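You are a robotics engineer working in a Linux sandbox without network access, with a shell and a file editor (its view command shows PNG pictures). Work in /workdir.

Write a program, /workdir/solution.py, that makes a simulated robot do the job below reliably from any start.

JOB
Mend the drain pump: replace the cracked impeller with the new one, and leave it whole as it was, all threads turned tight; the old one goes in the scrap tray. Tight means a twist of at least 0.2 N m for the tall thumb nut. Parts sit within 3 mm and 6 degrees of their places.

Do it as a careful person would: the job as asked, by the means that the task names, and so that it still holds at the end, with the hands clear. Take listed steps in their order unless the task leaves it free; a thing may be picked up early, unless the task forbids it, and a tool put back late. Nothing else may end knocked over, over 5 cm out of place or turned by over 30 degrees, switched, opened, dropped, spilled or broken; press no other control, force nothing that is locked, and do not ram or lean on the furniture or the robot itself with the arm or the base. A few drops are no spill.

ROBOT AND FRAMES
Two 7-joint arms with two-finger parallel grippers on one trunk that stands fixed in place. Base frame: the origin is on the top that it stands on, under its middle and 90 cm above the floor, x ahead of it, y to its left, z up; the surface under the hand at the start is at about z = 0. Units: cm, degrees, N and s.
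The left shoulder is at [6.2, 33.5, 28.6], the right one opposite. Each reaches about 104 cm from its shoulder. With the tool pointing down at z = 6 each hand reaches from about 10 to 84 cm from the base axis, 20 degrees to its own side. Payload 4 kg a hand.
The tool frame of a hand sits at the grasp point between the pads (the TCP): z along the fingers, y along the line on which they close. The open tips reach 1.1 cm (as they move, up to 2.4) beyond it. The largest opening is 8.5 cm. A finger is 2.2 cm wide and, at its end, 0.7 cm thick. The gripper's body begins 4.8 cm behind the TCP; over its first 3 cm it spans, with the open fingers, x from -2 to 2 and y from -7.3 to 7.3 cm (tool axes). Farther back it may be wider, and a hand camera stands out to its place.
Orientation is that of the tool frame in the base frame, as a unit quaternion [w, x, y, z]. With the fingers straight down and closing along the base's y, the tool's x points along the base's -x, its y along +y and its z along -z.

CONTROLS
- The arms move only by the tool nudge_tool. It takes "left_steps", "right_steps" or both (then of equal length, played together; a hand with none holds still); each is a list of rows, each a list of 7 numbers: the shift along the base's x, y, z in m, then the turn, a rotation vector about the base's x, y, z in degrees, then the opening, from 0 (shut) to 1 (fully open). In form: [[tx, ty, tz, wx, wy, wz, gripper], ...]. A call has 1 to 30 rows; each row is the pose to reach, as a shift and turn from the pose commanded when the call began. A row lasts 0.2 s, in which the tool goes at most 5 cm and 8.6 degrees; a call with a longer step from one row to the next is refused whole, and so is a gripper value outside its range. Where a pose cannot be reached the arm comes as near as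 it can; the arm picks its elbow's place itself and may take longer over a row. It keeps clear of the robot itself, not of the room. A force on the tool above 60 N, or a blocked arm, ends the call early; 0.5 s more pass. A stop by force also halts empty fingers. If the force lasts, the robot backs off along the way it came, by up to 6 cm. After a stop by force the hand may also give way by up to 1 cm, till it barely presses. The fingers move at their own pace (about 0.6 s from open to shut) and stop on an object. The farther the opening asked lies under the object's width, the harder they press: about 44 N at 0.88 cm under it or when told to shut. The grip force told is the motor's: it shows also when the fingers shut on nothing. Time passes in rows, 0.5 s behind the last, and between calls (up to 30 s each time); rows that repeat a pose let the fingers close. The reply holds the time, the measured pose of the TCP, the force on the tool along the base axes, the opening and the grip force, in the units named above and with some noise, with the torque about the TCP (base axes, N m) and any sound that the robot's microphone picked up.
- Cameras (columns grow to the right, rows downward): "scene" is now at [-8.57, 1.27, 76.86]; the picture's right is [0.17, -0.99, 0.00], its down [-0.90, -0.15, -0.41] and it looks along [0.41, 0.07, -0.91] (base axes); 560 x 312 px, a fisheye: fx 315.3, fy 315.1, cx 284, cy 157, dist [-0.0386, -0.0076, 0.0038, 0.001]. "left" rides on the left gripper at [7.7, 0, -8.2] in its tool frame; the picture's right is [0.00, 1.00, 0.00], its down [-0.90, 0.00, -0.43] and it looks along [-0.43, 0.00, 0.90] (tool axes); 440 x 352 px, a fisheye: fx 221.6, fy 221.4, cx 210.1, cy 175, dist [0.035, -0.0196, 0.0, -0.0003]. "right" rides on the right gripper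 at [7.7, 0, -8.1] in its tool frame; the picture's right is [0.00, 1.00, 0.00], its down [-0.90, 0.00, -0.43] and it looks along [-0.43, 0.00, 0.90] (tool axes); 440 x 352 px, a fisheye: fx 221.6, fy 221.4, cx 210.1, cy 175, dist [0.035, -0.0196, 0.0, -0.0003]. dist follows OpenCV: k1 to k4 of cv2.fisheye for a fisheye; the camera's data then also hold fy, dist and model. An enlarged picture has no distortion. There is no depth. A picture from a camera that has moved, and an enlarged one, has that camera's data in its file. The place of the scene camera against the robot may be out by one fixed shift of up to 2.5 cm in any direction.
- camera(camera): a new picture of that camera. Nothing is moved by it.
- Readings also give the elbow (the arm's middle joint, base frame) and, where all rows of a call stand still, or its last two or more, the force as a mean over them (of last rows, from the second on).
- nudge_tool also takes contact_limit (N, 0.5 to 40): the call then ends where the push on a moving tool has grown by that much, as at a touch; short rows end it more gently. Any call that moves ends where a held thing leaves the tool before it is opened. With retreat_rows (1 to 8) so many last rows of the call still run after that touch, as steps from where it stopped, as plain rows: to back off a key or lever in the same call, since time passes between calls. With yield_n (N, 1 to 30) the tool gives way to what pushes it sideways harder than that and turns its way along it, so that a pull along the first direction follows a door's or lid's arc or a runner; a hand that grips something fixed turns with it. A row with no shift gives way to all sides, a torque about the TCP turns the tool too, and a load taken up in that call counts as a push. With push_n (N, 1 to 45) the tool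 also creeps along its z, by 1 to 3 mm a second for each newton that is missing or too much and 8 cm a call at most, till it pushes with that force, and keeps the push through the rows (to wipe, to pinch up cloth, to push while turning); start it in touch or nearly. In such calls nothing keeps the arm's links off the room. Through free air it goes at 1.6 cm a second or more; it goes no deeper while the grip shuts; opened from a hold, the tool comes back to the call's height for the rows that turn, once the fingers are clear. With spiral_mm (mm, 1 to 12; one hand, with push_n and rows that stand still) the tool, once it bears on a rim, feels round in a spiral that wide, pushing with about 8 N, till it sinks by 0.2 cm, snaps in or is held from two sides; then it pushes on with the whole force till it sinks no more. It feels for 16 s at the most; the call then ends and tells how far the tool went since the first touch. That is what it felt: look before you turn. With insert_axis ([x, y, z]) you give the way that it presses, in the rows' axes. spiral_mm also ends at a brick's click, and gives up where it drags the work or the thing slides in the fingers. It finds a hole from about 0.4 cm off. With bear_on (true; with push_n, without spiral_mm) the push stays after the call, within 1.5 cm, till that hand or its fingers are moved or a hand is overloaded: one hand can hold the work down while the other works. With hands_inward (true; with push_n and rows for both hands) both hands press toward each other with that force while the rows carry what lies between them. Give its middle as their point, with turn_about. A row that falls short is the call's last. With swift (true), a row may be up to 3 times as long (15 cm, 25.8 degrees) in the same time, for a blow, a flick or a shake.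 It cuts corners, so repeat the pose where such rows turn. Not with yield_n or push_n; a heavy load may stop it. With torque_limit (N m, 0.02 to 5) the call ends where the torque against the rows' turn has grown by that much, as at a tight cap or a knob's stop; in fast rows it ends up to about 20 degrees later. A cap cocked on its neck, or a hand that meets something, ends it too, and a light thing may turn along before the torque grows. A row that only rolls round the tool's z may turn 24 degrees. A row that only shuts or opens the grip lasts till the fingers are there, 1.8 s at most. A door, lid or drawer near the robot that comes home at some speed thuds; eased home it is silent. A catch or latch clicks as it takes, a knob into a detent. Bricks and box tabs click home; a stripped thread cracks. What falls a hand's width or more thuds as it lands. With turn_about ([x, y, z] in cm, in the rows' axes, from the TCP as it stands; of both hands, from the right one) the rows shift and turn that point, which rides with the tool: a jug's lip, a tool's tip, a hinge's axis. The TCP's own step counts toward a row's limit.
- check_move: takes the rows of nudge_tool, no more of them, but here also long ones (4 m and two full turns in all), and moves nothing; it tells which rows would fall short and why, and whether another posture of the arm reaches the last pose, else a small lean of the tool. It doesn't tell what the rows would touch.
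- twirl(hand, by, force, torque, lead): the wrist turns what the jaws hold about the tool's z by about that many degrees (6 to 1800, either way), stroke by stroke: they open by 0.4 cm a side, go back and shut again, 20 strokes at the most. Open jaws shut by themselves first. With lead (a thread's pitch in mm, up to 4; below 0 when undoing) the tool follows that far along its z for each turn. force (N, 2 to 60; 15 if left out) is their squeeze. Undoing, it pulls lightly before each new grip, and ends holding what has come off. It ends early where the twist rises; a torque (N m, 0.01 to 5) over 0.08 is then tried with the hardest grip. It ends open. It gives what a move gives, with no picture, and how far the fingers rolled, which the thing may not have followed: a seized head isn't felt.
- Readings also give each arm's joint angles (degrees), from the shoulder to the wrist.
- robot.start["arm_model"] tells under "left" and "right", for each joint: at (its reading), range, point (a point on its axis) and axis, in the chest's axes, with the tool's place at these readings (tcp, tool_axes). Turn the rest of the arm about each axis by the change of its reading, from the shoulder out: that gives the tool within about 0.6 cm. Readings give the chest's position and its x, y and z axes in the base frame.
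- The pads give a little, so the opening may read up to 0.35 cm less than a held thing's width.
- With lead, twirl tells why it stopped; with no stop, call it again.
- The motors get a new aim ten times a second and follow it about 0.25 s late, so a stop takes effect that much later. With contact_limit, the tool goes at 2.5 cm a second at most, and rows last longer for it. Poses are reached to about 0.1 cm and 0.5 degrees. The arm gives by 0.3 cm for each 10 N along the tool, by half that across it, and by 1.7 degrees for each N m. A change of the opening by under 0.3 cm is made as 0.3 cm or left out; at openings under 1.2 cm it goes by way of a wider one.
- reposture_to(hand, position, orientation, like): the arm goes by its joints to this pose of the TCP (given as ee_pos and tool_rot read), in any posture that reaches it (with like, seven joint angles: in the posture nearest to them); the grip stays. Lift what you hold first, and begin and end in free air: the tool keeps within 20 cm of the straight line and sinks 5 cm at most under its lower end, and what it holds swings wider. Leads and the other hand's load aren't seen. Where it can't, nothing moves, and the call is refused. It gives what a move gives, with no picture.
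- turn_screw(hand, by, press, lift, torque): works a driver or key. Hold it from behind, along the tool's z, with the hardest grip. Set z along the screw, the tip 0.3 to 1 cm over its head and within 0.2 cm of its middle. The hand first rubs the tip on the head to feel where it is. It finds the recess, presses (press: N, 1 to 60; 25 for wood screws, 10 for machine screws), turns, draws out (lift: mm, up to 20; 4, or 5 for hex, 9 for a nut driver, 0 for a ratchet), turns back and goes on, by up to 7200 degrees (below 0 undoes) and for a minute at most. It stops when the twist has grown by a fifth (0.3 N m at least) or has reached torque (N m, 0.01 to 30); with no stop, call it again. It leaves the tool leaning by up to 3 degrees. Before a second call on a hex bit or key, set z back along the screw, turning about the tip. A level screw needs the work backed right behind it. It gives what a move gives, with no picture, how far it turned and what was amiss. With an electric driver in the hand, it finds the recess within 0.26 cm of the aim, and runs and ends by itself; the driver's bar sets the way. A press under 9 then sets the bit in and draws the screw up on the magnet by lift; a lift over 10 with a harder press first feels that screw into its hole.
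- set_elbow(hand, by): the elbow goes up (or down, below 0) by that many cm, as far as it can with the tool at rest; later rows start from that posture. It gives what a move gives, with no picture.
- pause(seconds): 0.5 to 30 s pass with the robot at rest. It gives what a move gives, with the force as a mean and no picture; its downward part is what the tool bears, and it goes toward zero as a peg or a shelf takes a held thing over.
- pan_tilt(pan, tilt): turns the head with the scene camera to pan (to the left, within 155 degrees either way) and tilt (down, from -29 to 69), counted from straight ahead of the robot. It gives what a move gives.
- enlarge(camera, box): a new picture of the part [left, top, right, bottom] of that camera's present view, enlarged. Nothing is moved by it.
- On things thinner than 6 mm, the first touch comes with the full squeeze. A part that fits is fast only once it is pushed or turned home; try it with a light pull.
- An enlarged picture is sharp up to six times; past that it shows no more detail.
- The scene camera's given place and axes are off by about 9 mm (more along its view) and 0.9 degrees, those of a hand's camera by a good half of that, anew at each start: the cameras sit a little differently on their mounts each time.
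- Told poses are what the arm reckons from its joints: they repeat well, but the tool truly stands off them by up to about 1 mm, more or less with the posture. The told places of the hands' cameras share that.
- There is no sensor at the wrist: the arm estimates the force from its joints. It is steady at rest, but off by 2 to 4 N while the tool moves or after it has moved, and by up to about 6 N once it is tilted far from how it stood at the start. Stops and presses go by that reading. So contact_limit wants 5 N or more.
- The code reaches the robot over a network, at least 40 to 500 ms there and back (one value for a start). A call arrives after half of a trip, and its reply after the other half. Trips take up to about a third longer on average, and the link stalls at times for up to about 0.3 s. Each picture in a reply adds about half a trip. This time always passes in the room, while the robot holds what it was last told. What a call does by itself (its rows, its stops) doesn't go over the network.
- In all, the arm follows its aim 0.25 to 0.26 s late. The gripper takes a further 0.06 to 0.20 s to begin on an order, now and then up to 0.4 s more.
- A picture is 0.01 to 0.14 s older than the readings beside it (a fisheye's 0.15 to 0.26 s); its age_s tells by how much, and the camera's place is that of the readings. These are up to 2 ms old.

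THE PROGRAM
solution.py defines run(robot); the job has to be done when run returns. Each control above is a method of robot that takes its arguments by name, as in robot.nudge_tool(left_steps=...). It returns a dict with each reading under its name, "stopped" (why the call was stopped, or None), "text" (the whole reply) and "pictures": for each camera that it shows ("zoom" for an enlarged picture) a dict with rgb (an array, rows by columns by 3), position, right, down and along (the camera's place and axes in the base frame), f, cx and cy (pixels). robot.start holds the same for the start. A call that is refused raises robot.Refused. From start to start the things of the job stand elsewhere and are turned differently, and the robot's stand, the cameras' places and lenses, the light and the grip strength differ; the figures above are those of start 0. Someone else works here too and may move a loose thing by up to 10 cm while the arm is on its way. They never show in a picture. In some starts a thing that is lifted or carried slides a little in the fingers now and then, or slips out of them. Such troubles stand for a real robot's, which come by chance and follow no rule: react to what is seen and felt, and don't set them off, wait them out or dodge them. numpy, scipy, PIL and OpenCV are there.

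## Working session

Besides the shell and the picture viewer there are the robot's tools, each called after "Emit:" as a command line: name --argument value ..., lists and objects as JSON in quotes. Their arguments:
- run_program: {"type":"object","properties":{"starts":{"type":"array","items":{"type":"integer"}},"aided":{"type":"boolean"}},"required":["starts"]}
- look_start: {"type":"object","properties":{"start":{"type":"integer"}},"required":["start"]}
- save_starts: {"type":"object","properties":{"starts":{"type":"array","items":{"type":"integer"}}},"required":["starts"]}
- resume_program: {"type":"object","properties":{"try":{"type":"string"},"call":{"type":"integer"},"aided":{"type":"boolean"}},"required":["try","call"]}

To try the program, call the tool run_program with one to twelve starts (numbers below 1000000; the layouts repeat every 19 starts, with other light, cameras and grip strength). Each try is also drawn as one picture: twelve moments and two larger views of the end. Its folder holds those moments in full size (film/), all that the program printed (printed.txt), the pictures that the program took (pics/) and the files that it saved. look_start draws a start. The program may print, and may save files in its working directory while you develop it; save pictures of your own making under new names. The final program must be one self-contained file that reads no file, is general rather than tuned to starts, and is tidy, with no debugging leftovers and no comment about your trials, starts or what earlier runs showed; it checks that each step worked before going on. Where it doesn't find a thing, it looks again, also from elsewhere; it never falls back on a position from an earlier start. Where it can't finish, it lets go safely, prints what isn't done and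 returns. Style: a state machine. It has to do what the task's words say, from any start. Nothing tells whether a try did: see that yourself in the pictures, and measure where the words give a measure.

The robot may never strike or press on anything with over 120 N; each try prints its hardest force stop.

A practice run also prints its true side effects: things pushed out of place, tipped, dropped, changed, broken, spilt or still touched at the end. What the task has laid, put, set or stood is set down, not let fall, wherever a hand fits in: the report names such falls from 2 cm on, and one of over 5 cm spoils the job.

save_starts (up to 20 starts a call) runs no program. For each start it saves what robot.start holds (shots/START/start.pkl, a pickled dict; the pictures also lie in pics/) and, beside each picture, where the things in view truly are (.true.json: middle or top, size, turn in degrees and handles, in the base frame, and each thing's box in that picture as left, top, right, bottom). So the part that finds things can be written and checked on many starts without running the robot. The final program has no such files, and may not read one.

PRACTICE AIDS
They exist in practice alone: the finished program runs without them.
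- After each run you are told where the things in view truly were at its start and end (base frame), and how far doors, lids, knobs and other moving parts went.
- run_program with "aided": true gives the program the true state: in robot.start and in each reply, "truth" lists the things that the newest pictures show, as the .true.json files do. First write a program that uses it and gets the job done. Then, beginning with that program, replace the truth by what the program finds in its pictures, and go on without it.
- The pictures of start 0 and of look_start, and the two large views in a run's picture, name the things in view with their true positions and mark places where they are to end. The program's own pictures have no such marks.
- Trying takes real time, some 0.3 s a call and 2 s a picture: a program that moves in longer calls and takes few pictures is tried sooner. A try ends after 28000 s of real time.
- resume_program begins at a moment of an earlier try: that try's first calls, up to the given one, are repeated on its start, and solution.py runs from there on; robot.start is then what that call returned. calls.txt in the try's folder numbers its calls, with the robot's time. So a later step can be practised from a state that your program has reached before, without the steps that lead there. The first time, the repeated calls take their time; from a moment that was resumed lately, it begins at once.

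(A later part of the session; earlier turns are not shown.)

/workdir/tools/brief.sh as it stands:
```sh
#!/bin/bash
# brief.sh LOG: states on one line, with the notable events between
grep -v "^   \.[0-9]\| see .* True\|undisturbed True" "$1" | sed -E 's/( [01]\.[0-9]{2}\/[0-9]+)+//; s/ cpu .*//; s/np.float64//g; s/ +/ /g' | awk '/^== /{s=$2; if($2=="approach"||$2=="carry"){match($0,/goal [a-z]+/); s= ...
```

```bash
cd /workdir; cat src/1_shapes.py src/3_arm.py
```

```text
"""Mend the drain pump with the right arm.

Every part has a small solid model. The model's outline is fitted to the hand camera's pictures,
which tells where a part is: on the board, on the pump or between the fingers. A state machine
(Repair) takes the parts one by one to their goals, and checks each step by sight, feel or sound.

Lengths are in cm and angles in degrees. A pose is a 4 x 4 matrix, in the base frame unless stated.
"""
import copy
import itertools
from collections import Counter, namedtuple

import cv2
import numpy as np
from numpy.linalg import inv, norm
from scipy import ndimage
from scipy.spatial.transform import Rotation


# ---------------------------------------------------------------------------------------- geometry

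def pose(place=(0, 0, 0), turn=(0, 0, 0)):
    matrix = np.eye(4)
    matrix[:3, :3] = cv2.Rodrigues(np.radians(np.array(turn, float)))[0]
    matrix[:3, 3] = place
    return matrix


def spin(angle):
    return pose(turn=(0, 0, angle))


def pitch(angle):
    return pose(turn=(0, angle, 0))


def raised(matrix, height):
    return pose((0, 0, height)) @ matrix


def apply(matrix, points):
    return np.asarray(points, float) @ matrix[:3, :3].T + matrix[:3, 3]


def turn_of(matrix):
    return Rotation.from_matrix(matrix[:3, :3]).as_rotvec(degrees=True)


def unit(vectors):
    return vectors / (norm(vectors, axis=-1, keepdims=True) + 1e-12)


def angle_between(a, b):
    return np.degrees(np.arctan2(norm(np.cross(a, b)), np.dot(a, b)))


def tilt_of(matrix):
    return angle_between((0, 0, 1), matrix[:3, 2])


def lattice(*axes):
    return np.stack(np.meshgrid(*axes, indexing="ij"), -1).astype(float)


def span(reach, step):
    count = int(round(reach / step))
    return np.arange(-count, count + 1) * step


UP = np.array([0.0, 0.0, 1.0])
DOWN = pitch(180)


# ------------------------------------------------------------------------------------------ solids

WOOD, BLUE, BLACK, GREY, WHITE, SNOW, BRASS, ORANGE, RED, BROWN, TAN, STEEL, HOLE, VAGUE = range(14)
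PALETTE = np.sqrt([(170, 135, 95), (80, 102, 132), (30, 30, 33), (160, 160, 158), (195, 193, 190),
                   (215, 213, 210), (150, 100, 35), (220, 112, 35), (160, 45, 38), (112, 72, 40),
                   (130, 85, 48), (150, 148, 145), (55, 52, 52), (60, 60, 62)])


def stretch(start, end, step):
    """Points along a straight edge, and its direction at each."""
    way = np.subtract(end, start)
    count = int(round(norm(way) / step))
    return start + np.outer((np.arange(count) + 0.5) / max(count, 1), way), np.tile(unit(way), (count, 1))


class Cone:
    """A cut cone round z, between two (radius, height) pairs."""

    def __init__(self, paint, low, high, at):
        self.paint, self.at = paint, at
        (self.r0, self.z0), (self.r1, self.z1) = low, high
        self.slope = (self.r1 - self.r0) / (self.z1 - self.z0)

    def hit(self, eye, rays):
        dx, dy, dz = rays.T
        ends = (np.array([[self.z0], [self.z1]]) - eye[2]) / dz
        near, far = ends.min(0), ends.max(0)
        r, dr = self.r0 + self.slope * (eye[2] - self.z0), self.slope * dz
        a = dx * dx + dy * dy - dr * dr
        b = eye[0] * dx + eye[1] * dy - r * dr
        c = eye[0] ** 2 + eye[1] ** 2 - r * r
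        depth = np.where((a * near + 2 * b) * near + c <= 0, near, (-b - np.sqrt(b * b - a * c)) / a)
        return np.where((depth >= near) & (depth <= far) & (depth > 0), depth, np.inf)

    def edges(self, eye, step):
        for r, z in ((self.r0, self.z0), (self.r1, self.z1)):
            a = np.linspace(0, 2 * np.pi, max(12, int(2 * np.pi * r / step)), endpoint=False)
            yield np.c_[r * np.cos(a), r * np.sin(a), 0 * a + z], np.c_[-np.sin(a), np.cos(a), 0 * a]
        cosine = (self.r0 + self.slope * (eye[2] - self.z0)) / (np.hypot(*eye[:2]) + 1e-9)
        if abs(cosine) < 1:
            for a in np.arctan2(eye[1], eye[0]) + np.arccos(cosine) * np.array([1, -1]):
                yield stretch([self.r0 * np.cos(a), self.r0 * np.sin(a), self.z0],
                              [self.r1 * np.cos(a), self.r1 * np.sin(a), self.z1], step)


class Block:
    def __init__(self, paint, low, high, at=np.eye(4)):
        self.paint, self.at = paint, at
        self.corners = np.sort(np.array([low, high], float), axis=0)

    def hit(self, eye, rays):
        ends = (self.corners - eye)[:, None] / rays
        near, far = ends.min(0).max(1), ends.max(0).min(1)
        return np.where((near <= far) & (near > 0), near, np.inf)

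    def edges(self, eye, step):
        for pick in np.ndindex(2, 2, 1 if self.corners[0, 2] == self.corners[1, 2] else 2):
            start = self.corners[pick, [0, 1, 2]]
            for axis in np.flatnonzero(np.array(pick) == 0):
                end = start.copy()
                end[axis] = self.corners[1, axis]
                yield stretch(start, end, step)


def lathe(paint, profile, at=np.eye(4)):
    return [Cone(paint, low, high, at) for low, high in zip(profile, profile[1:]) if high[1] > low[1]]


def disc(paint, radius, height, at=np.eye(4)):
    return lathe(paint, [(radius, height - 0.005), (radius, height + 0.005)], at)


def cast(scene, eye, rays):
    """Depth, in ray lengths, and paint of what each ray from the eye meets first."""
    depth, paint = np.full(len(rays), np.inf), np.full(len(rays), WOOD)
    ways = unit(rays)
    with np.errstate(all="ignore"):
        for thing in scene:
            towards = thing.middle - eye
            near = np.flatnonzero(towards @ towards - (ways @ towards) ** 2 < thing.size ** 2)
            for solid in thing.solids if len(near) else ():
                back = inv(thing.pose @ solid.at)
                reach = solid.hit(apply(back, eye), rays[near] @ back[:3, :3].T)
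                first = reach < depth[near]
                depth[near[first]], paint[near[first]] = reach[first], solid.paint
    return depth, paint


def landing(scene, start, ray):
    """The height at which a ray that points down meets a thing or the table."""
    return max(0, start[2] + ray[2] * cast(scene, start, ray[None])[0][0])


# ------------------------------------------------------------------------------------------ things

class Thing:
    """A solid model with its origin under its middle. It stands by itself or rides on a carrier."""

    def __init__(self, name, solids, radius, height, paints=(), repeats=360):
        self.name, self.solids, self.radius, self.height = name, solids, radius, height
        self.paints = paints            # the colours that give it away from afar
        self.repeats = repeats          # it looks the same after this turn; 0 if it is round
        self.size = np.hypot(radius, height / 2) + 0.1
        self.rests = [np.eye(4)]        # the ways in which it can lie on a level top
        self.leanings = []              # ways in which it may lean on something
        self.carrier, self.offset = None, None
        self.last = None                # its pose before it was lost from sight

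    @property
    def pose(self):
        return self.offset if self.carrier is None else self.carrier.pose @ self.offset

    @pose.setter
    def pose(self, matrix):
        self.offset = matrix if self.carrier is None else inv(self.carrier.pose) @ matrix

    @property
    def middle(self):
        return apply(self.pose, UP * self.height / 2)

    def ride(self, carrier):
        """Stay in place, and from now on move with the carrier (None: with nothing)."""
        place = self.pose
        self.carrier = carrier
        self.pose = place

    def lose(self):
        self.last = self.pose
        self.carrier, self.offset = None, None


Grip = namedtuple("Grip", "width gape level past endwise", defaults=[False])


class Part(Thing):
    """A thing to be handled.

    grip: its width between the pads, the opening to come at it with, the height on its axis that
    the pads aim at, and how far the finger tips go past that point. A short part that lies on its
    side can also be taken by its ends.
    seat: its pose in the motor's frame. entry: how far above the seat it meets its stud or shaft.
    """

    def __init__(self, *model, grip, seat, entry):
        super().__init__(*model)
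        self.grip, self.seat, self.entry = grip, seat, entry
        self.tipped = False             # it didn't stand upright when the hand last went for it
        self.steady, self.grips = 0, [grip]
        if self.height < 6:
            self.grips.append(Grip(self.height - 0.1, self.height + 1.2, self.height / 2, 0.6, endwise=True))

    def mount(self, motor):
        self.carrier, self.offset = motor, self.seat

    def tipping(self, rests, leanings, steady):
        """Add the ways in which the part lies and leans. Let go at a tilt under steady, it rights itself."""
        self.steady = steady
        points = np.vstack([apply(solid.at, edge) for solid in self.solids for edge, _ in solid.edges(UP, 0.2)])
        for poses, turns in ((self.rests, rests), (self.leanings, leanings)):
            poses += [raised(turn, -apply(turn, points)[:, 2].min()) for turn in turns]
        return self


STUDS = [spin(angle) @ pose((5.4, 0, 0)) for angle in (0, 115, -115)]
THREAD_PITCH = 1.0                      # mm
THREAD_LENGTH = 0.6
HOUSING_RESTS = ((118, 72), (118, -72), (128, 132), (128, -132), (180, 0))    # how far it tips, and which way
BOARD_TOP = 0.9
TRAY_FLOOR = 0.4


def make_motor():
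    solids = [Block(VAGUE, (-6, -7.7, 0), (6, 7.7, 0.6)), Block(VAGUE, (-3.5, -4.5, 0), (3.5, 4.5, 5.8))]
    solids += lathe(BLACK, [(6.6, 5.9), (6.6, 6.15)]) + disc(RED, 3.23, 6.21) + disc(BLACK, 2.95, 6.22)
    solids += lathe(BRASS, [(0.79, 6.2), (0.79, 6.37)]) + lathe(HOLE, [(0.39, 6.37), (0.39, 8.88)])
    solids += lathe(STEEL, [(0.39, 8.88), (0.33, 8.98)])
    for stud in STUDS:
        solids += lathe(STEEL, [(0.3, 6.2), (0.3, 8.08), (0.22, 8.17)], stud)
    return Thing("pump", solids, 9.8, 9.0, [BLACK])


def make_tray():
    solids = [Block(RED, (-4.7, -5.7, 0.1), (4.7, 5.7, TRAY_FLOOR))]
    for side in (1, -1):
        for out, low, high in ((-0.15, 0.1, 2.4), (0.0, 2.4, 2.75)):
            solids += [Block(RED, (4.6 * side, -5.3, low), ((5 + out) * side, 5.3, high)),
                       Block(RED, (-4.3, 5.6 * side, low), (4.3, (6 + out) * side, high))]
        solids += [Block(VAGUE, (4.2 * side, 5.2 * end, 0), (5.1 * side, 6.1 * end, 2.8)) for end in (1, -1)]
    return Thing("scrap tray", solids, 7.8, 2.8, [RED], 180)


def make_nut(number):
    solids = lathe(BRASS, [(0.88, 0), (0.88, 0.47), (0.63, 0.47), (0.63, 3.06)]) + disc(HOLE, 0.38, 0)
    solids += lathe(BLACK, [(0.95, 3.06), (1.28, 3.28), (1.28, 4.39), (1.15, 4.6)])
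    return Part(f"thumb nut {number + 1}", solids, 1.3, 4.6, [BLACK, BRASS], 0,
                grip=Grip(2.45, 3.5, 3.95, 1.15), seat=raised(STUDS[number], 6.7), entry=1.5
                ).tipping(map(pitch, (90, 180)), map(pitch, (30, 60, 120, 150)), 10)


def make_housing():
    solids = lathe(GREY, [(3.3, 0), (3.3, 3.28), (1.51, 3.28), (1.51, 5.57), (1.58, 5.97), (1.51, 6.6)])
    solids += lathe(GREY, [(1.01, 2.5), (1.01, 6.18)], pose((0, 0, 1.71), (0, -90, 0)))
    solids += disc(HOLE, 1.19, 6.6)
    for stud in STUDS:
        solids += [Block(GREY, (-3, -0.79, 0.09), (-0.5, 0.79, 0.49), stud)]
        solids += lathe(GREY, [(0.96, 0.09), (0.96, 0.5)], stud) + disc(HOLE, 0.37, 0.5, stud)
    return Part("housing", solids, 6.4, 6.6, [GREY], 360,
                grip=Grip(2.99, 4.6, 5.6, 1.35), seat=pose(6.2 * UP), entry=2.0
                ).tipping([pitch(tilt) @ spin(turn) for tilt, turn in HOUSING_RESTS],
                          [pitch(30) @ spin(turn) for _, turn in HOUSING_RESTS], 40)


def make_cap():
    solids = lathe(ORANGE, [(0.81, 0.08), (0.81, 0.85)]) + lathe(BROWN, [(0.81, 0.85), (0.81, 0.97)])
    solids += lathe(ORANGE, [(0.81, 0.97), (0.81, 1.39), (0.66, 1.5)]) + disc(HOLE, 0.4, 0.08)
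    return Part("shaft cap", solids, 0.85, 1.5, [ORANGE], 0,
                grip=Grip(1.59, 3.2, 0.85, 0.6), seat=pose(8.2 * UP), entry=0.8
                ).tipping(map(pitch, (90, 180)), map(pitch, (20, 55, 135)), 30)


def make_impeller(name, paint, lit):
    solids = lathe(paint, [(2.41, 0.12), (2.41, 0.28), (0.8, 0.28), (0.8, 1.8)])
    solids += disc(HOLE, 0.44, 1.8) + disc(HOLE, 0.44, 0.12)
    for angle in (0, 60, 120):
        solids += [Block(paint, (-0.14, -2.34, 0.2), (0.14, 2.34, 1.67), spin(angle)),
                   Block(lit, (-0.14, -2.34, 1.71), (0.14, 2.34, 1.71), spin(angle))]
    return Part(name, solids, 2.45, 1.8, [paint], 60,
                grip=Grip(4.67, 6.2, 1.05, 0.65), seat=pose(6.4 * UP), entry=2.6
                ).tipping(map(pitch, (104, 180)), map(pitch, (25, 55, 140)), 60)


# --------------------------------------------------------------------------------------------- arm

SHOULDER = np.array([6.2, -33.5, 28.6])
IDLE_SHOULDER = SHOULDER * [1, -1, 1]
WRIST = np.array([0.0, 0.0, -31.0])     # in the tool's frame
REACH = (26.0, 71.5)                    # from the shoulder to the wrist
ROLL, LEAN = 165.0, 72.0                # how far the wrist may roll, and the tool may lean
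TURN_STEP = 8.0                         # the most that a row turns
FULL_OPENING = 8.5
SQUEEZE = 1.2                           # how far under a part's width the jaws are told to go


class Slipped(Exception):
    """The part in the hand is gone."""


class Stuck(Exception):
    """The job can't go on."""


def tip(opening):
    """How far the finger tips reach beyond the TCP."""
    return np.sqrt(32.66 - (opening / 2 - 0.6) ** 2) - 3.3


def hand_blocks(opening):
    """The hand as blocks in the tool's frame, from the fingers back to the wrist."""
    end, pad = tip(opening), opening / 2
    blocks = [((-2, -7.3, -7.8), (2, 7.3, -4.8))]
    for side in (1, -1):
        blocks += [((-1.1, side * pad, end - 4), (1.1, side * (pad + 0.7), end)),
                   ((-1.3, side * (pad + 0.6), end - 4), (1.3, side * (pad + 1.5), end - 0.6)),
                   ((-2, side * pad, -4.8), (2, side * (pad + 3.5), end - 3.7))]
    return blocks


def hull(opening):
    """Points all over the hand, the wrist, the camera and its line of sight, in the tool's frame."""
    blocks = hand_blocks(opening) + [((2, -2.5, -11), (9.7, 2.5, -6.3)), ((-4.7, -5, -35), (4.7, 5, -10))]
    points = [np.linspace((7.7, 0, -8.1), (2.0, 0, 0), 12)]
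    for corners in np.sort(blocks, axis=1):
        step = 0.6 if corners[1, 2] > -1 else 2.5
        axes = [np.linspace(low, high, int(np.ceil((high - low) / step)) + 1) for low, high in corners.T]
        points.append(lattice(*axes).reshape(-1, 3))
    return np.vstack(points)


def reachable(tool):
    wrist = apply(tool, WRIST)
    return REACH[0] <= norm(wrist - SHOULDER) <= REACH[1] and norm((wrist - IDLE_SHOULDER)[:2]) > 15


def tool_pose(place, yaw, lean=(0, 0, 0)):
    return pose(place, lean) @ spin(yaw) @ DOWN


def attitude(tool):
    """The wrist's roll, the yaw that it leads to (not wrapped), and the lean from straight down."""
    lean = unit(np.cross(-UP, tool[:3, 2])) * angle_between(-UP, tool[:3, 2])
    ahead, arm = -(pose(turn=-lean) @ tool)[:2, 0], apply(tool, WRIST) - SHOULDER
    yaw, bearing = np.degrees(np.arctan2([ahead[1], arm[1]], [ahead[0], arm[0]]))
    roll = (yaw - bearing) % 360 - 180
    return roll, roll + bearing - 180, lean


def rolled(tool, roll):
    """The same pose of an upright tool, with the wrist at another roll."""
    return tool @ spin(attitude(tool)[0] - roll)


class Arm(Thing):
    """One arm. As a thing, it is the hand that hides part of each picture and carries a part."""

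    def __init__(self, robot, side):
        super().__init__("hand", [], 13, 0)
        self.robot, self.side, self.load = robot, side, None
        self.read(robot.start)
        self.opening = self.width

    def read(self, reply):
        w, x, y, z = self.reading("tool_rot", reply)
        self.reply = reply
        self.pose = pose(self.reading("ee_pos"), Rotation.from_quat([x, y, z, w]).as_rotvec(degrees=True))
        self.width = float(self.reading("gripper_width"))
        self.solids = [Block(VAGUE, *(np.sort(block, axis=0) + [[-0.1], [0.1]]))
                       for block in hand_blocks(self.width)]
        if self.load and self.width < self.load.grip.width - 0.6:
            raise Slipped

    def reading(self, name, reply=None):
        return np.array((reply or self.reply)[f"{self.side}_{name}"], float)

    @property
    def level(self):
        return self.pose[2, 3]

    def nudge(self, rows, opening=None, **stops):
        """Play rows of (shift, turn) from the commanded pose. Returns why it stopped early, if it did."""
        self.opening = self.opening if opening is None else opening
        jaws = float(np.clip(self.opening / FULL_OPENING, 0, 1))
        steps = [[*map(float, np.divide(shift, 100)), *map(float, turn), jaws] for shift, turn in rows]
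        self.read(self.robot.nudge_tool(**{f"{self.side}_steps": steps}, **stops))
        return self.reply["stopped"]

    def jaws(self, opening):
        self.nudge([(0 * UP, 0 * UP)], opening)

    def shift(self, way, rows=3, turn=0 * UP, **stops):
        """Go and turn by so much from the commanded pose, also under load."""
        self.nudge([(share * way, share * turn) for share in [*np.linspace(0, 1, rows + 1)[1:], 1]], **stops)

    def twirl(self, angle, **limits):
        """Turn the nut between the jaws, clockwise if the angle is above 0. Returns why it stopped early."""
        self.read(self.robot.twirl(hand=self.side, by=angle, lead=float(np.sign(angle)) * THREAD_PITCH, **limits))
        self.opening = self.width - SQUEEZE * (self.reading("finger_force") > 5)
        return self.reply["stopped"] or ""

    def unwind(self):
        """Roll the wrist back to about the middle of its range."""
        self.shift(0 * UP, 12, self.reading("joint angles")[6] * self.pose[:3, 2])

    def move(self, *goals, opening=None, pace=4.0, **stops):
        """Go through the goals in straight lines, by at most pace a row. True if it got there."""
        path = [self.pose]
        for goal in goals:
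            start, (_, yaw0, lean0), (_, yaw1, lean1) = path[-1][:3, 3], attitude(path[-1]), attitude(goal)
            rows = max(norm(goal[:3, 3] - start) / pace, (abs(yaw1 - yaw0) + norm(lean1 - lean0)) / TURN_STEP)
            for share in np.linspace(0, 1, int(rows) + 2)[1:]:
                path.append(tool_pose(start + share * (goal[:3, 3] - start), yaw0 + share * (yaw1 - yaw0),
                                      lean0 + share * (lean1 - lean0)))
            path.append(goal)
        for first in range(0, len(path) - 1, 21):
            origin = path[first]
            rows = [(tool[:3, 3] - origin[:3, 3], turn_of(tool @ inv(origin))) for tool in path[first + 1:first + 22]]
            if self.nudge(rows, opening, **stops):
                self.jaws(self.opening)
                return False
            if norm(self.pose[:3, 3] - origin[:3, 3] - rows[-1][0]) > 0.6:
                return False
        return True

    def feel(self, goal, pace=0.5, force=6):
        """Go to the goal until something is in the way, and make sure that a touch is a real one."""
        for attempt in range(4):
            before = self.pose[:3, 3]
            if self.move(goal, pace=pace, contact_limit=force):
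                return True
            if attempt and norm(self.pose[:3, 3] - before) < 0.15:
                break
            pace = min(pace, 0.2)
        return False
```

```bash
cd /workdir; cat src/2_sight.py src/4_bench.py
```

```text
# ------------------------------------------------------------------------------------------- sight

Edges = namedtuple("Edges", "points along out change")
Match = namedtuple("Match", "share count pose")

# How freely a fit may shift and turn a thing along and about the axes of a frame.
STANDING = (0.5, 0.5, 0, 0, 0, 5)
ROUGH = (1, 1, 1, 0, 0, 5)
LEANING = (0.5, 0.5, 0.3, 6, 6, 6)
THREADED = (0.05, 0.05, 0.5, 0, 0, 2)
GRIPPED = (0.1, 0.1, 0, 0, 0, 5)
SLIDING = (0.2, 0.1, 1, 0.5, 4, 10)
CAMERA_PLAY = (0.6, 0.6, 0.6, 0.6, 0.6, 0.6)

SURE, CERTAIN = 0.55, 0.7               # share of an outline that is enough, and that leaves no doubt


def camera_pose(picture):
    axes = np.c_[picture["right"], picture["down"], picture["along"]]
    return pose(picture["position"], turn_of(axes))


class View:
    """A picture, the pose of the camera that took it, and the hand that hides a part of it."""

    def __init__(self, picture, camera, hand):
        self.picture, self.camera, self.hand = picture, camera, copy.copy(hand)
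        self.image = cv2.GaussianBlur(np.sqrt(picture["rgb"].astype(np.float32)), (0, 0), 0.8)

    @property
    def eye(self):
        return self.camera[:3, 3]

    def project(self, points):
        lens, seen = self.picture, apply(inv(self.camera), points)
        if lens.get("model") == "fisheye":
            aside = np.hypot(seen[..., 0], seen[..., 1]) + 1e-9
            angle = np.arctan2(aside, seen[..., 2])
            scale = angle * np.polyval([*lens["dist"][::-1], 1], angle * angle) / aside
        else:
            scale = 1 / np.maximum(seen[..., 2], 1e-3)
        focal, centre = [lens["f"], lens.get("fy", lens["f"])], [lens["cx"], lens["cy"]]
        return seen[..., :2] * scale[..., None] * focal + centre

    def shows(self, points):
        pixels = self.project(points)
        inside = (pixels > 4).all(-1) & (pixels < np.subtract(self.image.shape[1::-1], 5)).all(-1)
        return inside & (unit(points - self.eye) @ self.camera[:3, 2] > 0.5)

    def colours(self, points):
        """Colours at a two-dimensional array of points."""
        pixels = self.project(points).astype(np.float32)
        return cv2.remap(self.image, pixels, None, cv2.INTER_LINEAR, borderMode=cv2.BORDER_REPLICATE)

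    def pixel_size(self, point):
        return norm(point - self.eye) / self.picture["f"]

    def cast(self, scene, rays):
        return cast([self.hand, *scene], self.eye, rays)


def outline(view, thing, scene):
    """The visible edges of a thing and its riders, with the change of colour expected across them."""
    step = max(0.08, thing.radius / 30)
    found = []
    for member in [thing] + [other for other in scene if other.carrier is thing]:
        for solid in member.solids:
            frame = member.pose @ solid.at
            for points, along in solid.edges(apply(inv(frame), view.eye), step):
                found.append((apply(frame, points), along @ frame[:3, :3].T, np.full(len(points), solid.paint)))
    points, along, own = map(np.concatenate, zip(*found))
    rays = points - view.eye
    side = unit(np.cross(along, rays))
    depth, paint = view.cast(scene, np.vstack([rays + 0.02 * side, rays - 0.02 * side]))
    behind, paint = (depth.reshape(2, -1) - 1) * norm(rays, axis=1), paint.reshape(2, -1)
    inner = (paint == own) & (abs(behind) < 1.5) & (behind[::-1] > -0.05)
    keep = inner.any(0) & (paint[0] != paint[1]) & (paint != VAGUE).all(0) & view.shows(points)
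    out = np.where(inner[0, :, None], -side, side)
    change = unit(PALETTE[np.where(inner[0], paint[1], paint[0])] - PALETTE[own])
    return Edges(points[keep], along[keep], out[keep], change[keep])


def measure(view, edges, reach):
    """How far outward the picture shows each edge point, and how clearly (0 to 1)."""
    pixel = view.pixel_size(edges.points.mean(0))
    step = max(reach / 12, 0.7 * pixel)
    offsets = span(reach + 3 * step, step)
    across = edges.points[:, None] + offsets[:, None] * edges.out[:, None]
    aside = max(step, 1.5 * pixel) * edges.along[:, None]
    profile = np.mean([view.colours(across + k * aside) for k in (-1, 0, 1)], axis=0)
    slope = np.einsum("nsc,nc->ns", profile[:, 2:] - profile[:, :-2], edges.change)
    before, at, after, offsets = slope[:, :-2], slope[:, 1:-1], slope[:, 2:], offsets[2:-2]
    peaks = np.where((at >= before) & (at >= after), np.maximum(at, 0), 0)
    best = np.arange(len(at)), (peaks * np.exp(-(offsets / reach) ** 2)).argmax(1)
    bend = np.minimum(before[best] - 2 * at[best] + after[best], -1e-6)
    between = np.clip(0.5 * (before[best] - after[best]) / bend, -1, 1)
    return offsets[best[1]] + between * step, np.clip((peaks[best] - 0.2) / 0.6, 0, 1)


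def leverage(edges, frame):
    """How far each edge point moves outward per shift along, and turn about, the axes of a frame."""
    axes = frame[:3, :3]
    return np.c_[edges.out @ axes, np.radians(np.cross(edges.points - frame[:3, 3], edges.out)) @ axes]


def solve(levers, offsets, weights, slack, so_far, reach):
    """The motion that best explains the offsets, ignoring outliers and held back by the slack."""
    stiffness = np.maximum(slack, 1e-4) ** -2.0
    motion = np.zeros(len(slack))
    for _ in range(6):
        trust = weights / (1 + (3 * (offsets - levers @ motion) / reach) ** 2) / 0.06 ** 2
        motion = np.linalg.solve((levers.T * trust) @ levers + np.diag(stiffness),
                                 (levers.T * trust) @ offsets - stiffness * so_far)
    return motion


def fit(views, thing, scene, slack, frame, reach):
    """Move a thing until its outline lies on the edges in the pictures.

    Returns the share of the outline that the pictures bear out, and the outline's number of points.
    """
    least = 0.07 if len(views) == 1 else 0.2    # views from different postures agree less well
    finest = max(max(least, 1.5 * view.pixel_size(thing.middle), 0.0035 * norm(thing.middle - view.eye))
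                 for view in views)
    so_far = np.zeros(6)
    for reach in np.geomspace(max(reach, finest), finest, 4):
        outlines = [(view, outline(view, thing, scene)) for view in views]
        found = [(leverage(edges, frame), *measure(view, edges, reach))
                 for view, edges in outlines if len(edges.points) >= 12]
        if not found:
            return 0.0, 0
        levers, offsets, weights = map(np.concatenate, zip(*found))
        motion = solve(levers, offsets, weights, slack, so_far, reach)
        moved = frame @ pose(motion[:3], motion[3:])
        thing.pose, frame, so_far = moved @ inv(frame) @ thing.pose, moved, so_far + motion
    return np.mean(weights * (abs(offsets - levers @ motion) < 0.75 * finest)), len(offsets)


def settle(views, thing, scene, slack, reach, enough=CERTAIN):
    """Fit a thing as it stands. Where that explains too little of a part, it may lean on something."""
    share, count = fit(views, thing, scene, slack, pose(thing.middle), reach)
    standing = Match(share, count, thing.pose)
    if share < enough and isinstance(thing, Part):
        for _ in range(2):
            share, count = fit(views, thing, scene, LEANING, pose(thing.middle), reach)
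        if share > standing.share + 0.12:
            return Match(share, count, thing.pose)
    thing.pose = standing.pose
    return standing


def sweep(view, thing, scene, shifts, grain):
    """Try the thing's outline at many shifts. Returns the best score, and the pose that has it."""
    edges = outline(view, thing, scene)
    if len(edges.points) < 12:
        return -np.inf, thing.pose
    some = slice(None, None, 1 + len(edges.points) // 160)
    places, across = edges.points[some] + shifts[:, None], grain * edges.out[some]
    contrast = np.einsum("snc,nc->sn", view.colours(places + across) - view.colours(places - across),
                         edges.change[some])
    scores = (np.clip(contrast, -1, 2.5).mean(1) - 0.8) * len(edges.points)
    return scores.max(), pose(shifts[scores.argmax()]) @ thing.pose


def grain_of(thing):
    return 0.12 + 0.035 * thing.radius


def level_shifts(reach, step):
    return lattice(span(reach, step), span(reach, step), 0).reshape(-1, 3)


def guesses(view, thing, scene, spot, facing):
    """The likeliest poses of a thing near a spot, out of all the ways in which it can lie."""
    ray, grain = spot - view.eye, grain_of(thing)
    others = [other for other in scene if other is not thing]
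    floor = landing(others, view.eye, ray) if isinstance(thing, Part) else BOARD_TOP
    shifts, found, distinct = level_shifts(1.2 + 0.25 * thing.size, grain), [], []
    for rest in thing.rests + thing.leanings:
        middle = apply(rest, UP * thing.height / 2)
        place = view.eye + ray * (floor + middle[2] - view.eye[2]) / ray[2]
        repeats = thing.repeats if abs(rest[2, 2]) > 0.999 else 360
        for turn in span(repeats / 2, np.degrees(2 * grain / thing.size)):
            thing.pose = pose(place, (facing + turn) * UP) @ pose(-middle) @ rest
            found.append(sweep(view, thing, scene, shifts, grain))
    for _, guess in sorted(found, key=lambda option: -option[0]):
        if len(distinct) < 7 and all(norm(turn_of(guess @ inv(other))) > 14 for other in distinct):
            distinct.append(guess)
    return distinct


def match_both(views, thing, scene, guess):
    """Fit a part to two views, from a guess that suits the first but may be at the wrong distance."""
    thing.pose, grain = guess, grain_of(thing)
    shifts = np.outer(span(8, grain), unit(thing.middle - views[0].eye))
    slid = sweep(views[1], thing, scene, shifts, grain)[1]
    if norm((slid - guess)[:3, 3]) > 0.6:
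        thing.pose = slid
    match = settle(views, thing, scene, STANDING, 2.5 * grain)
    sunk = thing.middle[2] < min(thing.radius, thing.height / 2) - 0.3
    return Match(0.0, 0, match.pose) if sunk else match


def best_match(thing, matches):
    """The match that explains the most. A thing seldom leans, so that takes more proof."""
    def worth(match):
        leans = all(abs(tilt_of(match.pose) - tilt_of(rest)) > 8 for rest in thing.rests)
        return (match.share - 0.45 - 0.13 * leans) * match.count

    return max(matches, key=worth)


def unlike(colours, paint, darkest=0.72):
    """How far colours are from a paint, allowing for shade."""
    light = (colours * paint).sum(-1, keepdims=True) / (paint * paint).sum(-1, keepdims=True)
    return norm(colours - np.clip(light, darkest, 1.15) * paint, axis=-1)


def shows_colours(views, thing, scene):
    """Whether the pictures show each of a thing's paints, where the model has it."""
    across, seen = span(thing.size, thing.size / 12), {paint: [] for paint in thing.paints}
    for view in views:
        points = thing.middle + lattice(across, across, 0).reshape(-1, 3) @ view.camera[:3, :3].T
        depth, paints = view.cast(scene, points - view.eye)
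        own = (cast([thing], view.eye, points - view.eye)[0] <= depth) & view.shows(points)
        for paint in seen:
            seen[paint].extend(view.colours(points[None])[0][own & (paints == paint)])
    return all(len(colours) > 3 and unlike(np.median(colours, axis=0), PALETTE[paint], 0.55) < 2.2
               for paint, colours in seen.items())


class Eye:
    """The camera of a hand."""

    def __init__(self, robot, arm):
        self.robot, self.arm = robot, arm
        self.lens = robot.start["pictures"][arm.side]
        self.mount = inv(arm.pose) @ camera_pose(self.lens)
        self.error = np.eye(4)          # the camera's true pose in the frame of its told one

    def view(self, reply):
        picture = next(iter(reply["pictures"].values()))
        self.arm.pose = camera_pose(picture) @ inv(self.mount)
        return View(picture, camera_pose(picture) @ self.error, self.arm)

    def whole(self):
        return self.view(self.robot.camera(camera=self.arm.side))

    def zoom(self, point, radius):
        wide = View(self.lens, self.arm.pose @ self.mount @ self.error, self.arm)
        frame = np.array(wide.image.shape[1::-1])
        half = int(np.clip(radius / wide.pixel_size(point), frame[0] / 12, 140))
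        middle = np.clip(wide.project(point), half, frame - half)
        box = [int(corner) for corner in (*(middle - half), *(middle + half))]
        return self.view(self.robot.enlarge(camera=self.arm.side, box=box))

    def calibrate(self, views, thing, scene):
        """Find the camera's error from views of one thing, taken with the wrist rolled to all sides."""
        slack, so_far = np.r_[STANDING, CAMERA_PLAY], np.zeros(12)
        for reach in (0.6, 0.4, 0.25, 0.15, 0.08, 0.08):
            found = []
            for view in views:
                view.camera = camera_pose(view.picture) @ self.error
                edges = outline(view, thing, scene)
                levers = np.c_[leverage(edges, thing.pose), -leverage(edges, view.camera)]
                found.append((levers, *measure(view, edges, reach)))
            levers, offsets, weights = map(np.concatenate, zip(*found))
            motion = solve(levers, offsets, weights, slack, so_far, reach)
            thing.pose = thing.pose @ pose(motion[:3], motion[3:6])
            self.error, so_far = self.error @ pose(motion[6:9], motion[9:]), so_far + motion
        return np.mean(weights * (abs(offsets - levers @ motion) < 0.08))


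# ------------------------------------------------------------------------------------------- bench

CELL = 0.3
GRID = lattice(np.arange(-6, 66, CELL), np.arange(-60, 66, CELL), 0)[:, :, 0]


def grasp(part, turn=0, tilt=0, depth=1.0):
    """A tool pose in the part's frame, with the finger tips clear of what the part stands on."""
    grip, angle = part.grip, np.radians(tilt)
    past, level = depth * grip.past, grip.level
    clear = 0.25 + past * abs(np.cos(angle)) + 1.1 * abs(np.sin(angle))
    if not grip.endwise:
        level = max(level, clear) if abs(tilt) <= 90 else min(level, part.height - clear)
    facing = spin(turn) @ DOWN @ pitch(tilt) @ spin(90 * grip.endwise)
    return pose(level * UP) @ facing @ pose((past - tip(grip.width)) * UP)


class Terrain:
    """Height maps of what the hand has to keep clear of."""

    def __init__(self, bench, without):
        eye = np.array([30.0, 0.0, 5000.0])
        scene = [thing for thing in bench.scene() if thing is not without]
        depth = cast(scene, eye, GRID.reshape(-1, 3) - eye)[0].reshape(GRID.shape[:2])
        self.heights = np.maximum(eye[2] * (1 - depth), 0)
        self.inset = (bench.board.solids[0].corners[1] - abs(apply(inv(bench.board.pose), GRID)))[..., :2].min(-1)
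        self.tight = ndimage.maximum_filter(self.heights, 3)
        self.roomy = ndimage.maximum_filter(self.heights, 9)
        self.snags = bench.snags
        beyond = (GRID[..., 0] > bench.board.pose[0, 3]) & (self.inset < -6)
        self.unknown = np.where(beyond, np.inf, np.clip(-3 * (self.inset + 2.5), 0, 32))    # round the board

    def strain(self, tool, points):
        """How awkward a tool pose is, for a hand made of these points; infinite where it won't do."""
        roll, _, lean = attitude(tool)
        if abs(roll) > ROLL or norm(lean) > LEAN or not (reachable(tool) and reachable(raised(tool, 10))):
            return np.inf
        back, points = -points[:, 2], apply(tool, points)
        cells = np.round((points[:, :2] - GRID[0, 0, :2]) / CELL).astype(int)
        cells = tuple(np.clip(cells, 0, np.subtract(self.heights.shape, 1)).T)
        close, blind = points[:, 2] < self.roomy[cells], points[:, 2] < self.unknown[cells]
        if (points[:, 2] < self.tight[cells] + 0.05).any() or close[back > 4.5].any() or blind[back > 12].any():
            return np.inf
        snags = [snag for snag in self.snags if norm((tool - snag)[:2, 3]) < 2]
        alike = sum(norm(turn_of(tool @ inv(snag))) < 25 for snag in snags)
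        aligned = sum(norm((tool - snag)[:3, 2]) < 0.15 for snag in snags)
        risk = np.inf if alike > 1 else close.any() + 4 * blind.any() + 1.5 * (alike + aligned)
        return risk + norm(lean) / 10 + (roll / 150) ** 6 + abs(roll - 100) / 200

    def easiest(self, tools, points):
        """The least strain among tool poses, and the pose that has it."""
        return min(((self.strain(tool, points), tool) for tool in tools),
                   key=lambda option: option[0], default=(np.inf, None))


class Bench:
    """What is known of the things in front of the robot."""

    def __init__(self, arm):
        self.arm = arm
        self.board = Thing("board", [], 60, 0)
        self.motor, self.tray = make_motor(), make_tray()
        self.nuts = [make_nut(number) for number in range(len(STUDS))]
        self.housing, self.cap = make_housing(), make_cap()
        self.old, self.new = make_impeller("cracked impeller", BROWN, TAN), make_impeller("new impeller", WHITE, SNOW)
        self.things = [self.board, self.motor, self.tray, *self.nuts, self.housing, self.cap, self.old, self.new]
        for part in (*self.nuts, self.housing, self.cap, self.old):
            part.mount(self.motor)
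        self.snags = []                 # tool poses that the hand didn't get to

    def scene(self):
        """The things whose places are known."""
        return [thing for thing in self.things
                if thing.offset is not None and (thing.carrier or thing).offset is not None]

    def loose(self, known):
        """The things that stand by themselves, at known or at unknown places."""
        return [thing for thing in self.things
                if thing.carrier is None and thing is not self.board and known == (thing.offset is not None)]

    def neighbour(self, part):
        """The nearest other loose part, if it is near enough to be in the hand's way."""
        gaps = {other: norm(other.middle - part.middle) - other.radius for other in self.loose(known=True)
                if isinstance(other, Part) and other is not part}
        return min((other for other in gaps if gaps[other] < 8), key=gaps.get, default=None)

    def top(self):
        """The height that everything on the board stays under."""
        tops = [thing.middle[2] + thing.height / 2 * abs(thing.pose[2, 2]) + thing.radius * norm(thing.pose[:2, 2])
                for thing in self.scene() if thing.carrier is not self.arm]
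        return max(tops + [BOARD_TOP + self.motor.height])

    def find_board(self, view):
        points = GRID + BOARD_TOP * UP
        red, green, blue = np.moveaxis(ndimage.gaussian_filter(view.colours(points), (2, 2, 0)), -1, 0)
        bluish = view.shows(points) & (green > 1.01 * red) & (blue > green) & (blue > 6)
        patches, count = ndimage.label(ndimage.binary_opening(bluish, iterations=5))
        areas = np.bincount(patches.ravel())[1:]
        if not count or areas.max() * CELL ** 2 < 400:
            return False
        corners = points[np.isin(patches, 1 + np.flatnonzero(areas > 0.2 * areas.max()))]
        (x, y), (width, length), angle = cv2.minAreaRect(corners[:, :2].astype(np.float32))
        self.board.solids = [Block(BLUE, (-width / 2, -length / 2, 0), (width / 2, length / 2, BOARD_TOP))]
        self.board.pose = pose((x, y, 0), angle * UP)
        return min(width, length) < 36

    def likely_spots(self, view, thing, near):
        """Points where the picture shows the thing's colours and nothing known explains them."""
        points = GRID + (BOARD_TOP + thing.height / 2) * UP
        colours = view.colours(points)
        paint = view.cast(self.scene(), points.reshape(-1, 3) - view.eye)[1].reshape(GRID.shape[:2])
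        told = view.shows(points) & (ndimage.maximum_filter(paint, 5) == ndimage.minimum_filter(paint, 5))
        told &= (paint != VAGUE) & (norm(points - view.eye, axis=-1) < 2.2 * view.eye[2])
        if (told & (paint == BLUE)).any():
            colours = colours * PALETTE[BLUE] / np.median(colours[told & (paint == BLUE)], axis=0)
        oddness = np.zeros(paint.shape)
        for kind in np.unique(paint[told]):
            here = told & (paint == kind)
            oddness[here] = unlike(colours[here], np.median(colours[here], axis=0))
        likeness = np.clip(oddness - np.min([unlike(colours, PALETTE[paint]) for paint in thing.paints], 0), 0, 2.5)
        likeness = ndimage.gaussian_filter(likeness, 0.5 * thing.radius / CELL)
        peaks = (likeness == ndimage.maximum_filter(likeness, int(2 * (thing.radius + 1) / CELL))) & (likeness > 0.2)
        spots = points[peaks]
        beside = np.maximum(abs(apply(inv(self.board.pose), spots)) - self.board.solids[0].corners[1], 0)
        worth = likeness[peaks] / (1 + (norm(beside[:, :2], axis=1) / 2.5) ** 2)
        if near is not None:
            worth /= 1 + (norm((spots - near)[:, :2], axis=1) / 25) ** 2
        spots = [spots[index] for index in np.argsort(-worth)[:3] if worth[index] > 0.03]
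        if near is not None:
            spots.append(np.r_[near[:2], landing(self.scene(), near, -UP) + thing.height / 2])
        return spots

    def free_spots(self, part, terrain):
        """A few places on the board to park a part: roomy, within easy reach and near the pump."""
        wanted, margin = (9.0, 3.0) if part.tipped else (4.5, 0.5)
        taken = terrain.heights > BOARD_TOP + 0.2
        for snag in self.snags:
            taken |= norm((GRID - snag[:3, 3])[..., :2], axis=-1) < 1
        room = np.minimum(ndimage.distance_transform_edt(~taken) * CELL, terrain.inset + 3 * margin) - part.radius
        wrist = GRID + (BOARD_TOP + grasp(part)[2, 3]) * UP - WRIST - SHOULDER
        within = (norm(wrist, axis=-1) > REACH[0] + 2) & (norm(wrist + 10 * UP, axis=-1) < REACH[1] - 2)
        worth = np.minimum(room, wanted) - 0.04 * norm(GRID - self.motor.pose[:3, 3], axis=-1)
        worth[~within | (room < 0.5) | (terrain.inset < part.radius + margin)] = -np.inf
        spots = []
        while len(spots) < 8 and worth.max() > -np.inf:
            spots.append(GRID.reshape(-1, 3)[worth.argmax()] + BOARD_TOP * UP)
            worth[norm((GRID - spots[-1])[..., :2], axis=-1) < 5] = -np.inf
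        return spots

    def in_tray(self, part):
        x, y, z = apply(inv(self.tray.pose), part.middle)
        return abs(x) < 4.6 and abs(y) < 5.6 and z < 3.2
```

```bash
cd /workdir; for d in runs/022_start*; do echo "=== $d"; f=$d/log.txt; tools/brief.sh $f | grep -v "see_load.* True\|see_seated.* True\| confirm \[\|recognise.* 0.0 at" | cut -c1-1500; grep -c "hardest press\|leant" $f; done 2>&1 | head -90
```

```text
=== runs/022_start32
survey 
 #3 recognise pump 0.92 at [28.3 11.1 5.43] yaw 0.5 tilt 0.0 | err [-0.2 0.1 0.03] true yaw 0 tilt 0
calibrate 
 error [0.02 0.24 0.22] [0.15 0. 0.36] ['0.95/420', '0.96/383', '0.90/381', '0.92/399'] at [28.52 11.16 5.4 ] yaw 0.1 tilt 0.0 | err [0.02 0.16 0. ] true yaw 0 tilt 0
review 
 #9 recognise scrap tray 0.9 at [23.77 30.2 2.3 ] yaw 0.6 tilt 0.0 | err [ 0.27 0.2 -0. ] true yaw 0 tilt 0
 #13 recognise new impeller 0.97 at [ 26.53 -19.9 1.75] yaw 0.2 tilt 0.1 | err [ 0.03 0.1 -0.05] true yaw 0 tilt 0
approach()@87 grip unscrew lift carry(set) 
set_down approach(set)@338 grip unscrew lift carry(set) 
set_down approach(set)@587 grip unscrew lift carry(set) 
set_down approach(set)@851 grip lift carry(set) 
set_down approach(set)@883 grip lift carry(set) 
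set_down approach(set)@913 grip lift carry(put) 
set_down approach(put)@945 grip lift carry(fitted) 
insert 
confirm 
approach(fitted)@987 grip lift carry(fitted) 
insert 
press confirm 
approach(fitted)@1033 grip lift carry(fitted) 
insert 
confirm 
approach(fitted)@1071 grip lift carry(fitted) 
insert 
screw tighten confirm 
approach(fitted)@1316 grip lift carry(fitted) 
insert 
screw tighten confirm 
approach(fitted)@1562 grip lift carry(fitted) 
insert 
screw tighten confirm 
inspect review 
END 1805.4
0
=== runs/022_start34
survey 
 #3 recognise pump 0.93 at [28.4 11.19 4.99] yaw -0.4 tilt 0.0 | err [-0.1 0.19 -0.41] true yaw 0 tilt 0
calibrate 
 error [-0.2 0.08 -0.3 ] [-0.47 0.06 0.16] ['0.91/420', '0.93/385', '0.87/395', '0.87/398'] at [28.47 10.99 5.4 ] yaw -0.4 tilt 0.0 | err [-0.03 -0.01 -0. ] true yaw 0 ti
review 
 #9 recognise scrap tray 0.78 at [23.68 29.99 2.3 ] yaw -0.4 tilt 0.0 | err [ 0.18 -0.01 0. ] true yaw 0 tilt 0
 #13 recognise new impeller 0.98 at [ 26.42 -19.99 1.71] yaw -0.6 tilt 0.2 | err [-0.08 0.01 -0.09] true yaw 0 tilt 0
approach()@87 grip unscrew lift carry(set) 
set_down approach(set)@350 grip unscrew lift carry(set) 
set_down approach(set)@599 grip unscrew lift carry(set) 
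set_down approach(set)@855 grip lift carry(set) 
set_down approach(set)@885 grip lift carry(set) 
set_down approach(set)@913 grip lift carry(put) 
set_down approach(put)@943 grip lift carry(fitted) 
insert 
confirm 
approach(fitted)@981 grip lift carry(fitted) 
insert 
press confirm 
approach(fitted)@1017 grip lift carry(fitted) 
insert 
confirm 
approach(fitted)@1050 grip lift carry(fitted) 
insert 
screw tighten confirm 
approach(fitted)@1285 grip lift carry(fitted) 
insert 
screw tighten confirm 
approach(fitted)@1522 grip lift carry(fitted) 
insert 
screw tighten confirm 
inspect review 
END 1763.2
0
=== runs/022_start35
survey 
 #3 recognise pump 0.94 at [33.66 11.02 5.49] yaw 0.4 tilt 0.0 | err [0.16 0.02 0.09] true yaw 0 tilt 0
calibrate 
 error [ 0.02 -0.17 0.05] [-0.03 -0.15 0.09] ['0.97/414', '0.96/379', '0.91/378', '0.94/398'] at [33.58 10.96 5.4 ] yaw 0.3 tilt 0.0 | err [ 0.08 -0.04 -0. ] true yaw 0 t
review 
 #9 recognise scrap tray 0.97 at [28.73 29.93 2.3 ] yaw 0.4 tilt 0.0 | err [ 0.23 -0.07 -0. ] true yaw 0 tilt 0
 #13 recognise new impeller 0.97 at [ 31.54 -20.05 1.8 ] yaw 0.3 tilt 0.0 | err [ 0.04 -0.05 0. ] true yaw 0 tilt 0
approach()@90 grip unscrew lift carry(set) 
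set_down approach(set)@340 grip unscrew lift carry(set) 
set_down approach(set)@604 grip unscrew lift carry(set) 
set_down approach(set)@850 grip lift carry(set) 
set_down approach(set)@880 grip lift carry(set) 
set_down approach(set)@907 grip lift carry(put) 
set_down approach(put)@938 grip lift carry(fitted) 
insert 
confirm 
approach(fitted)@972 grip lift carry(fitted) 
insert 
press confirm 
```

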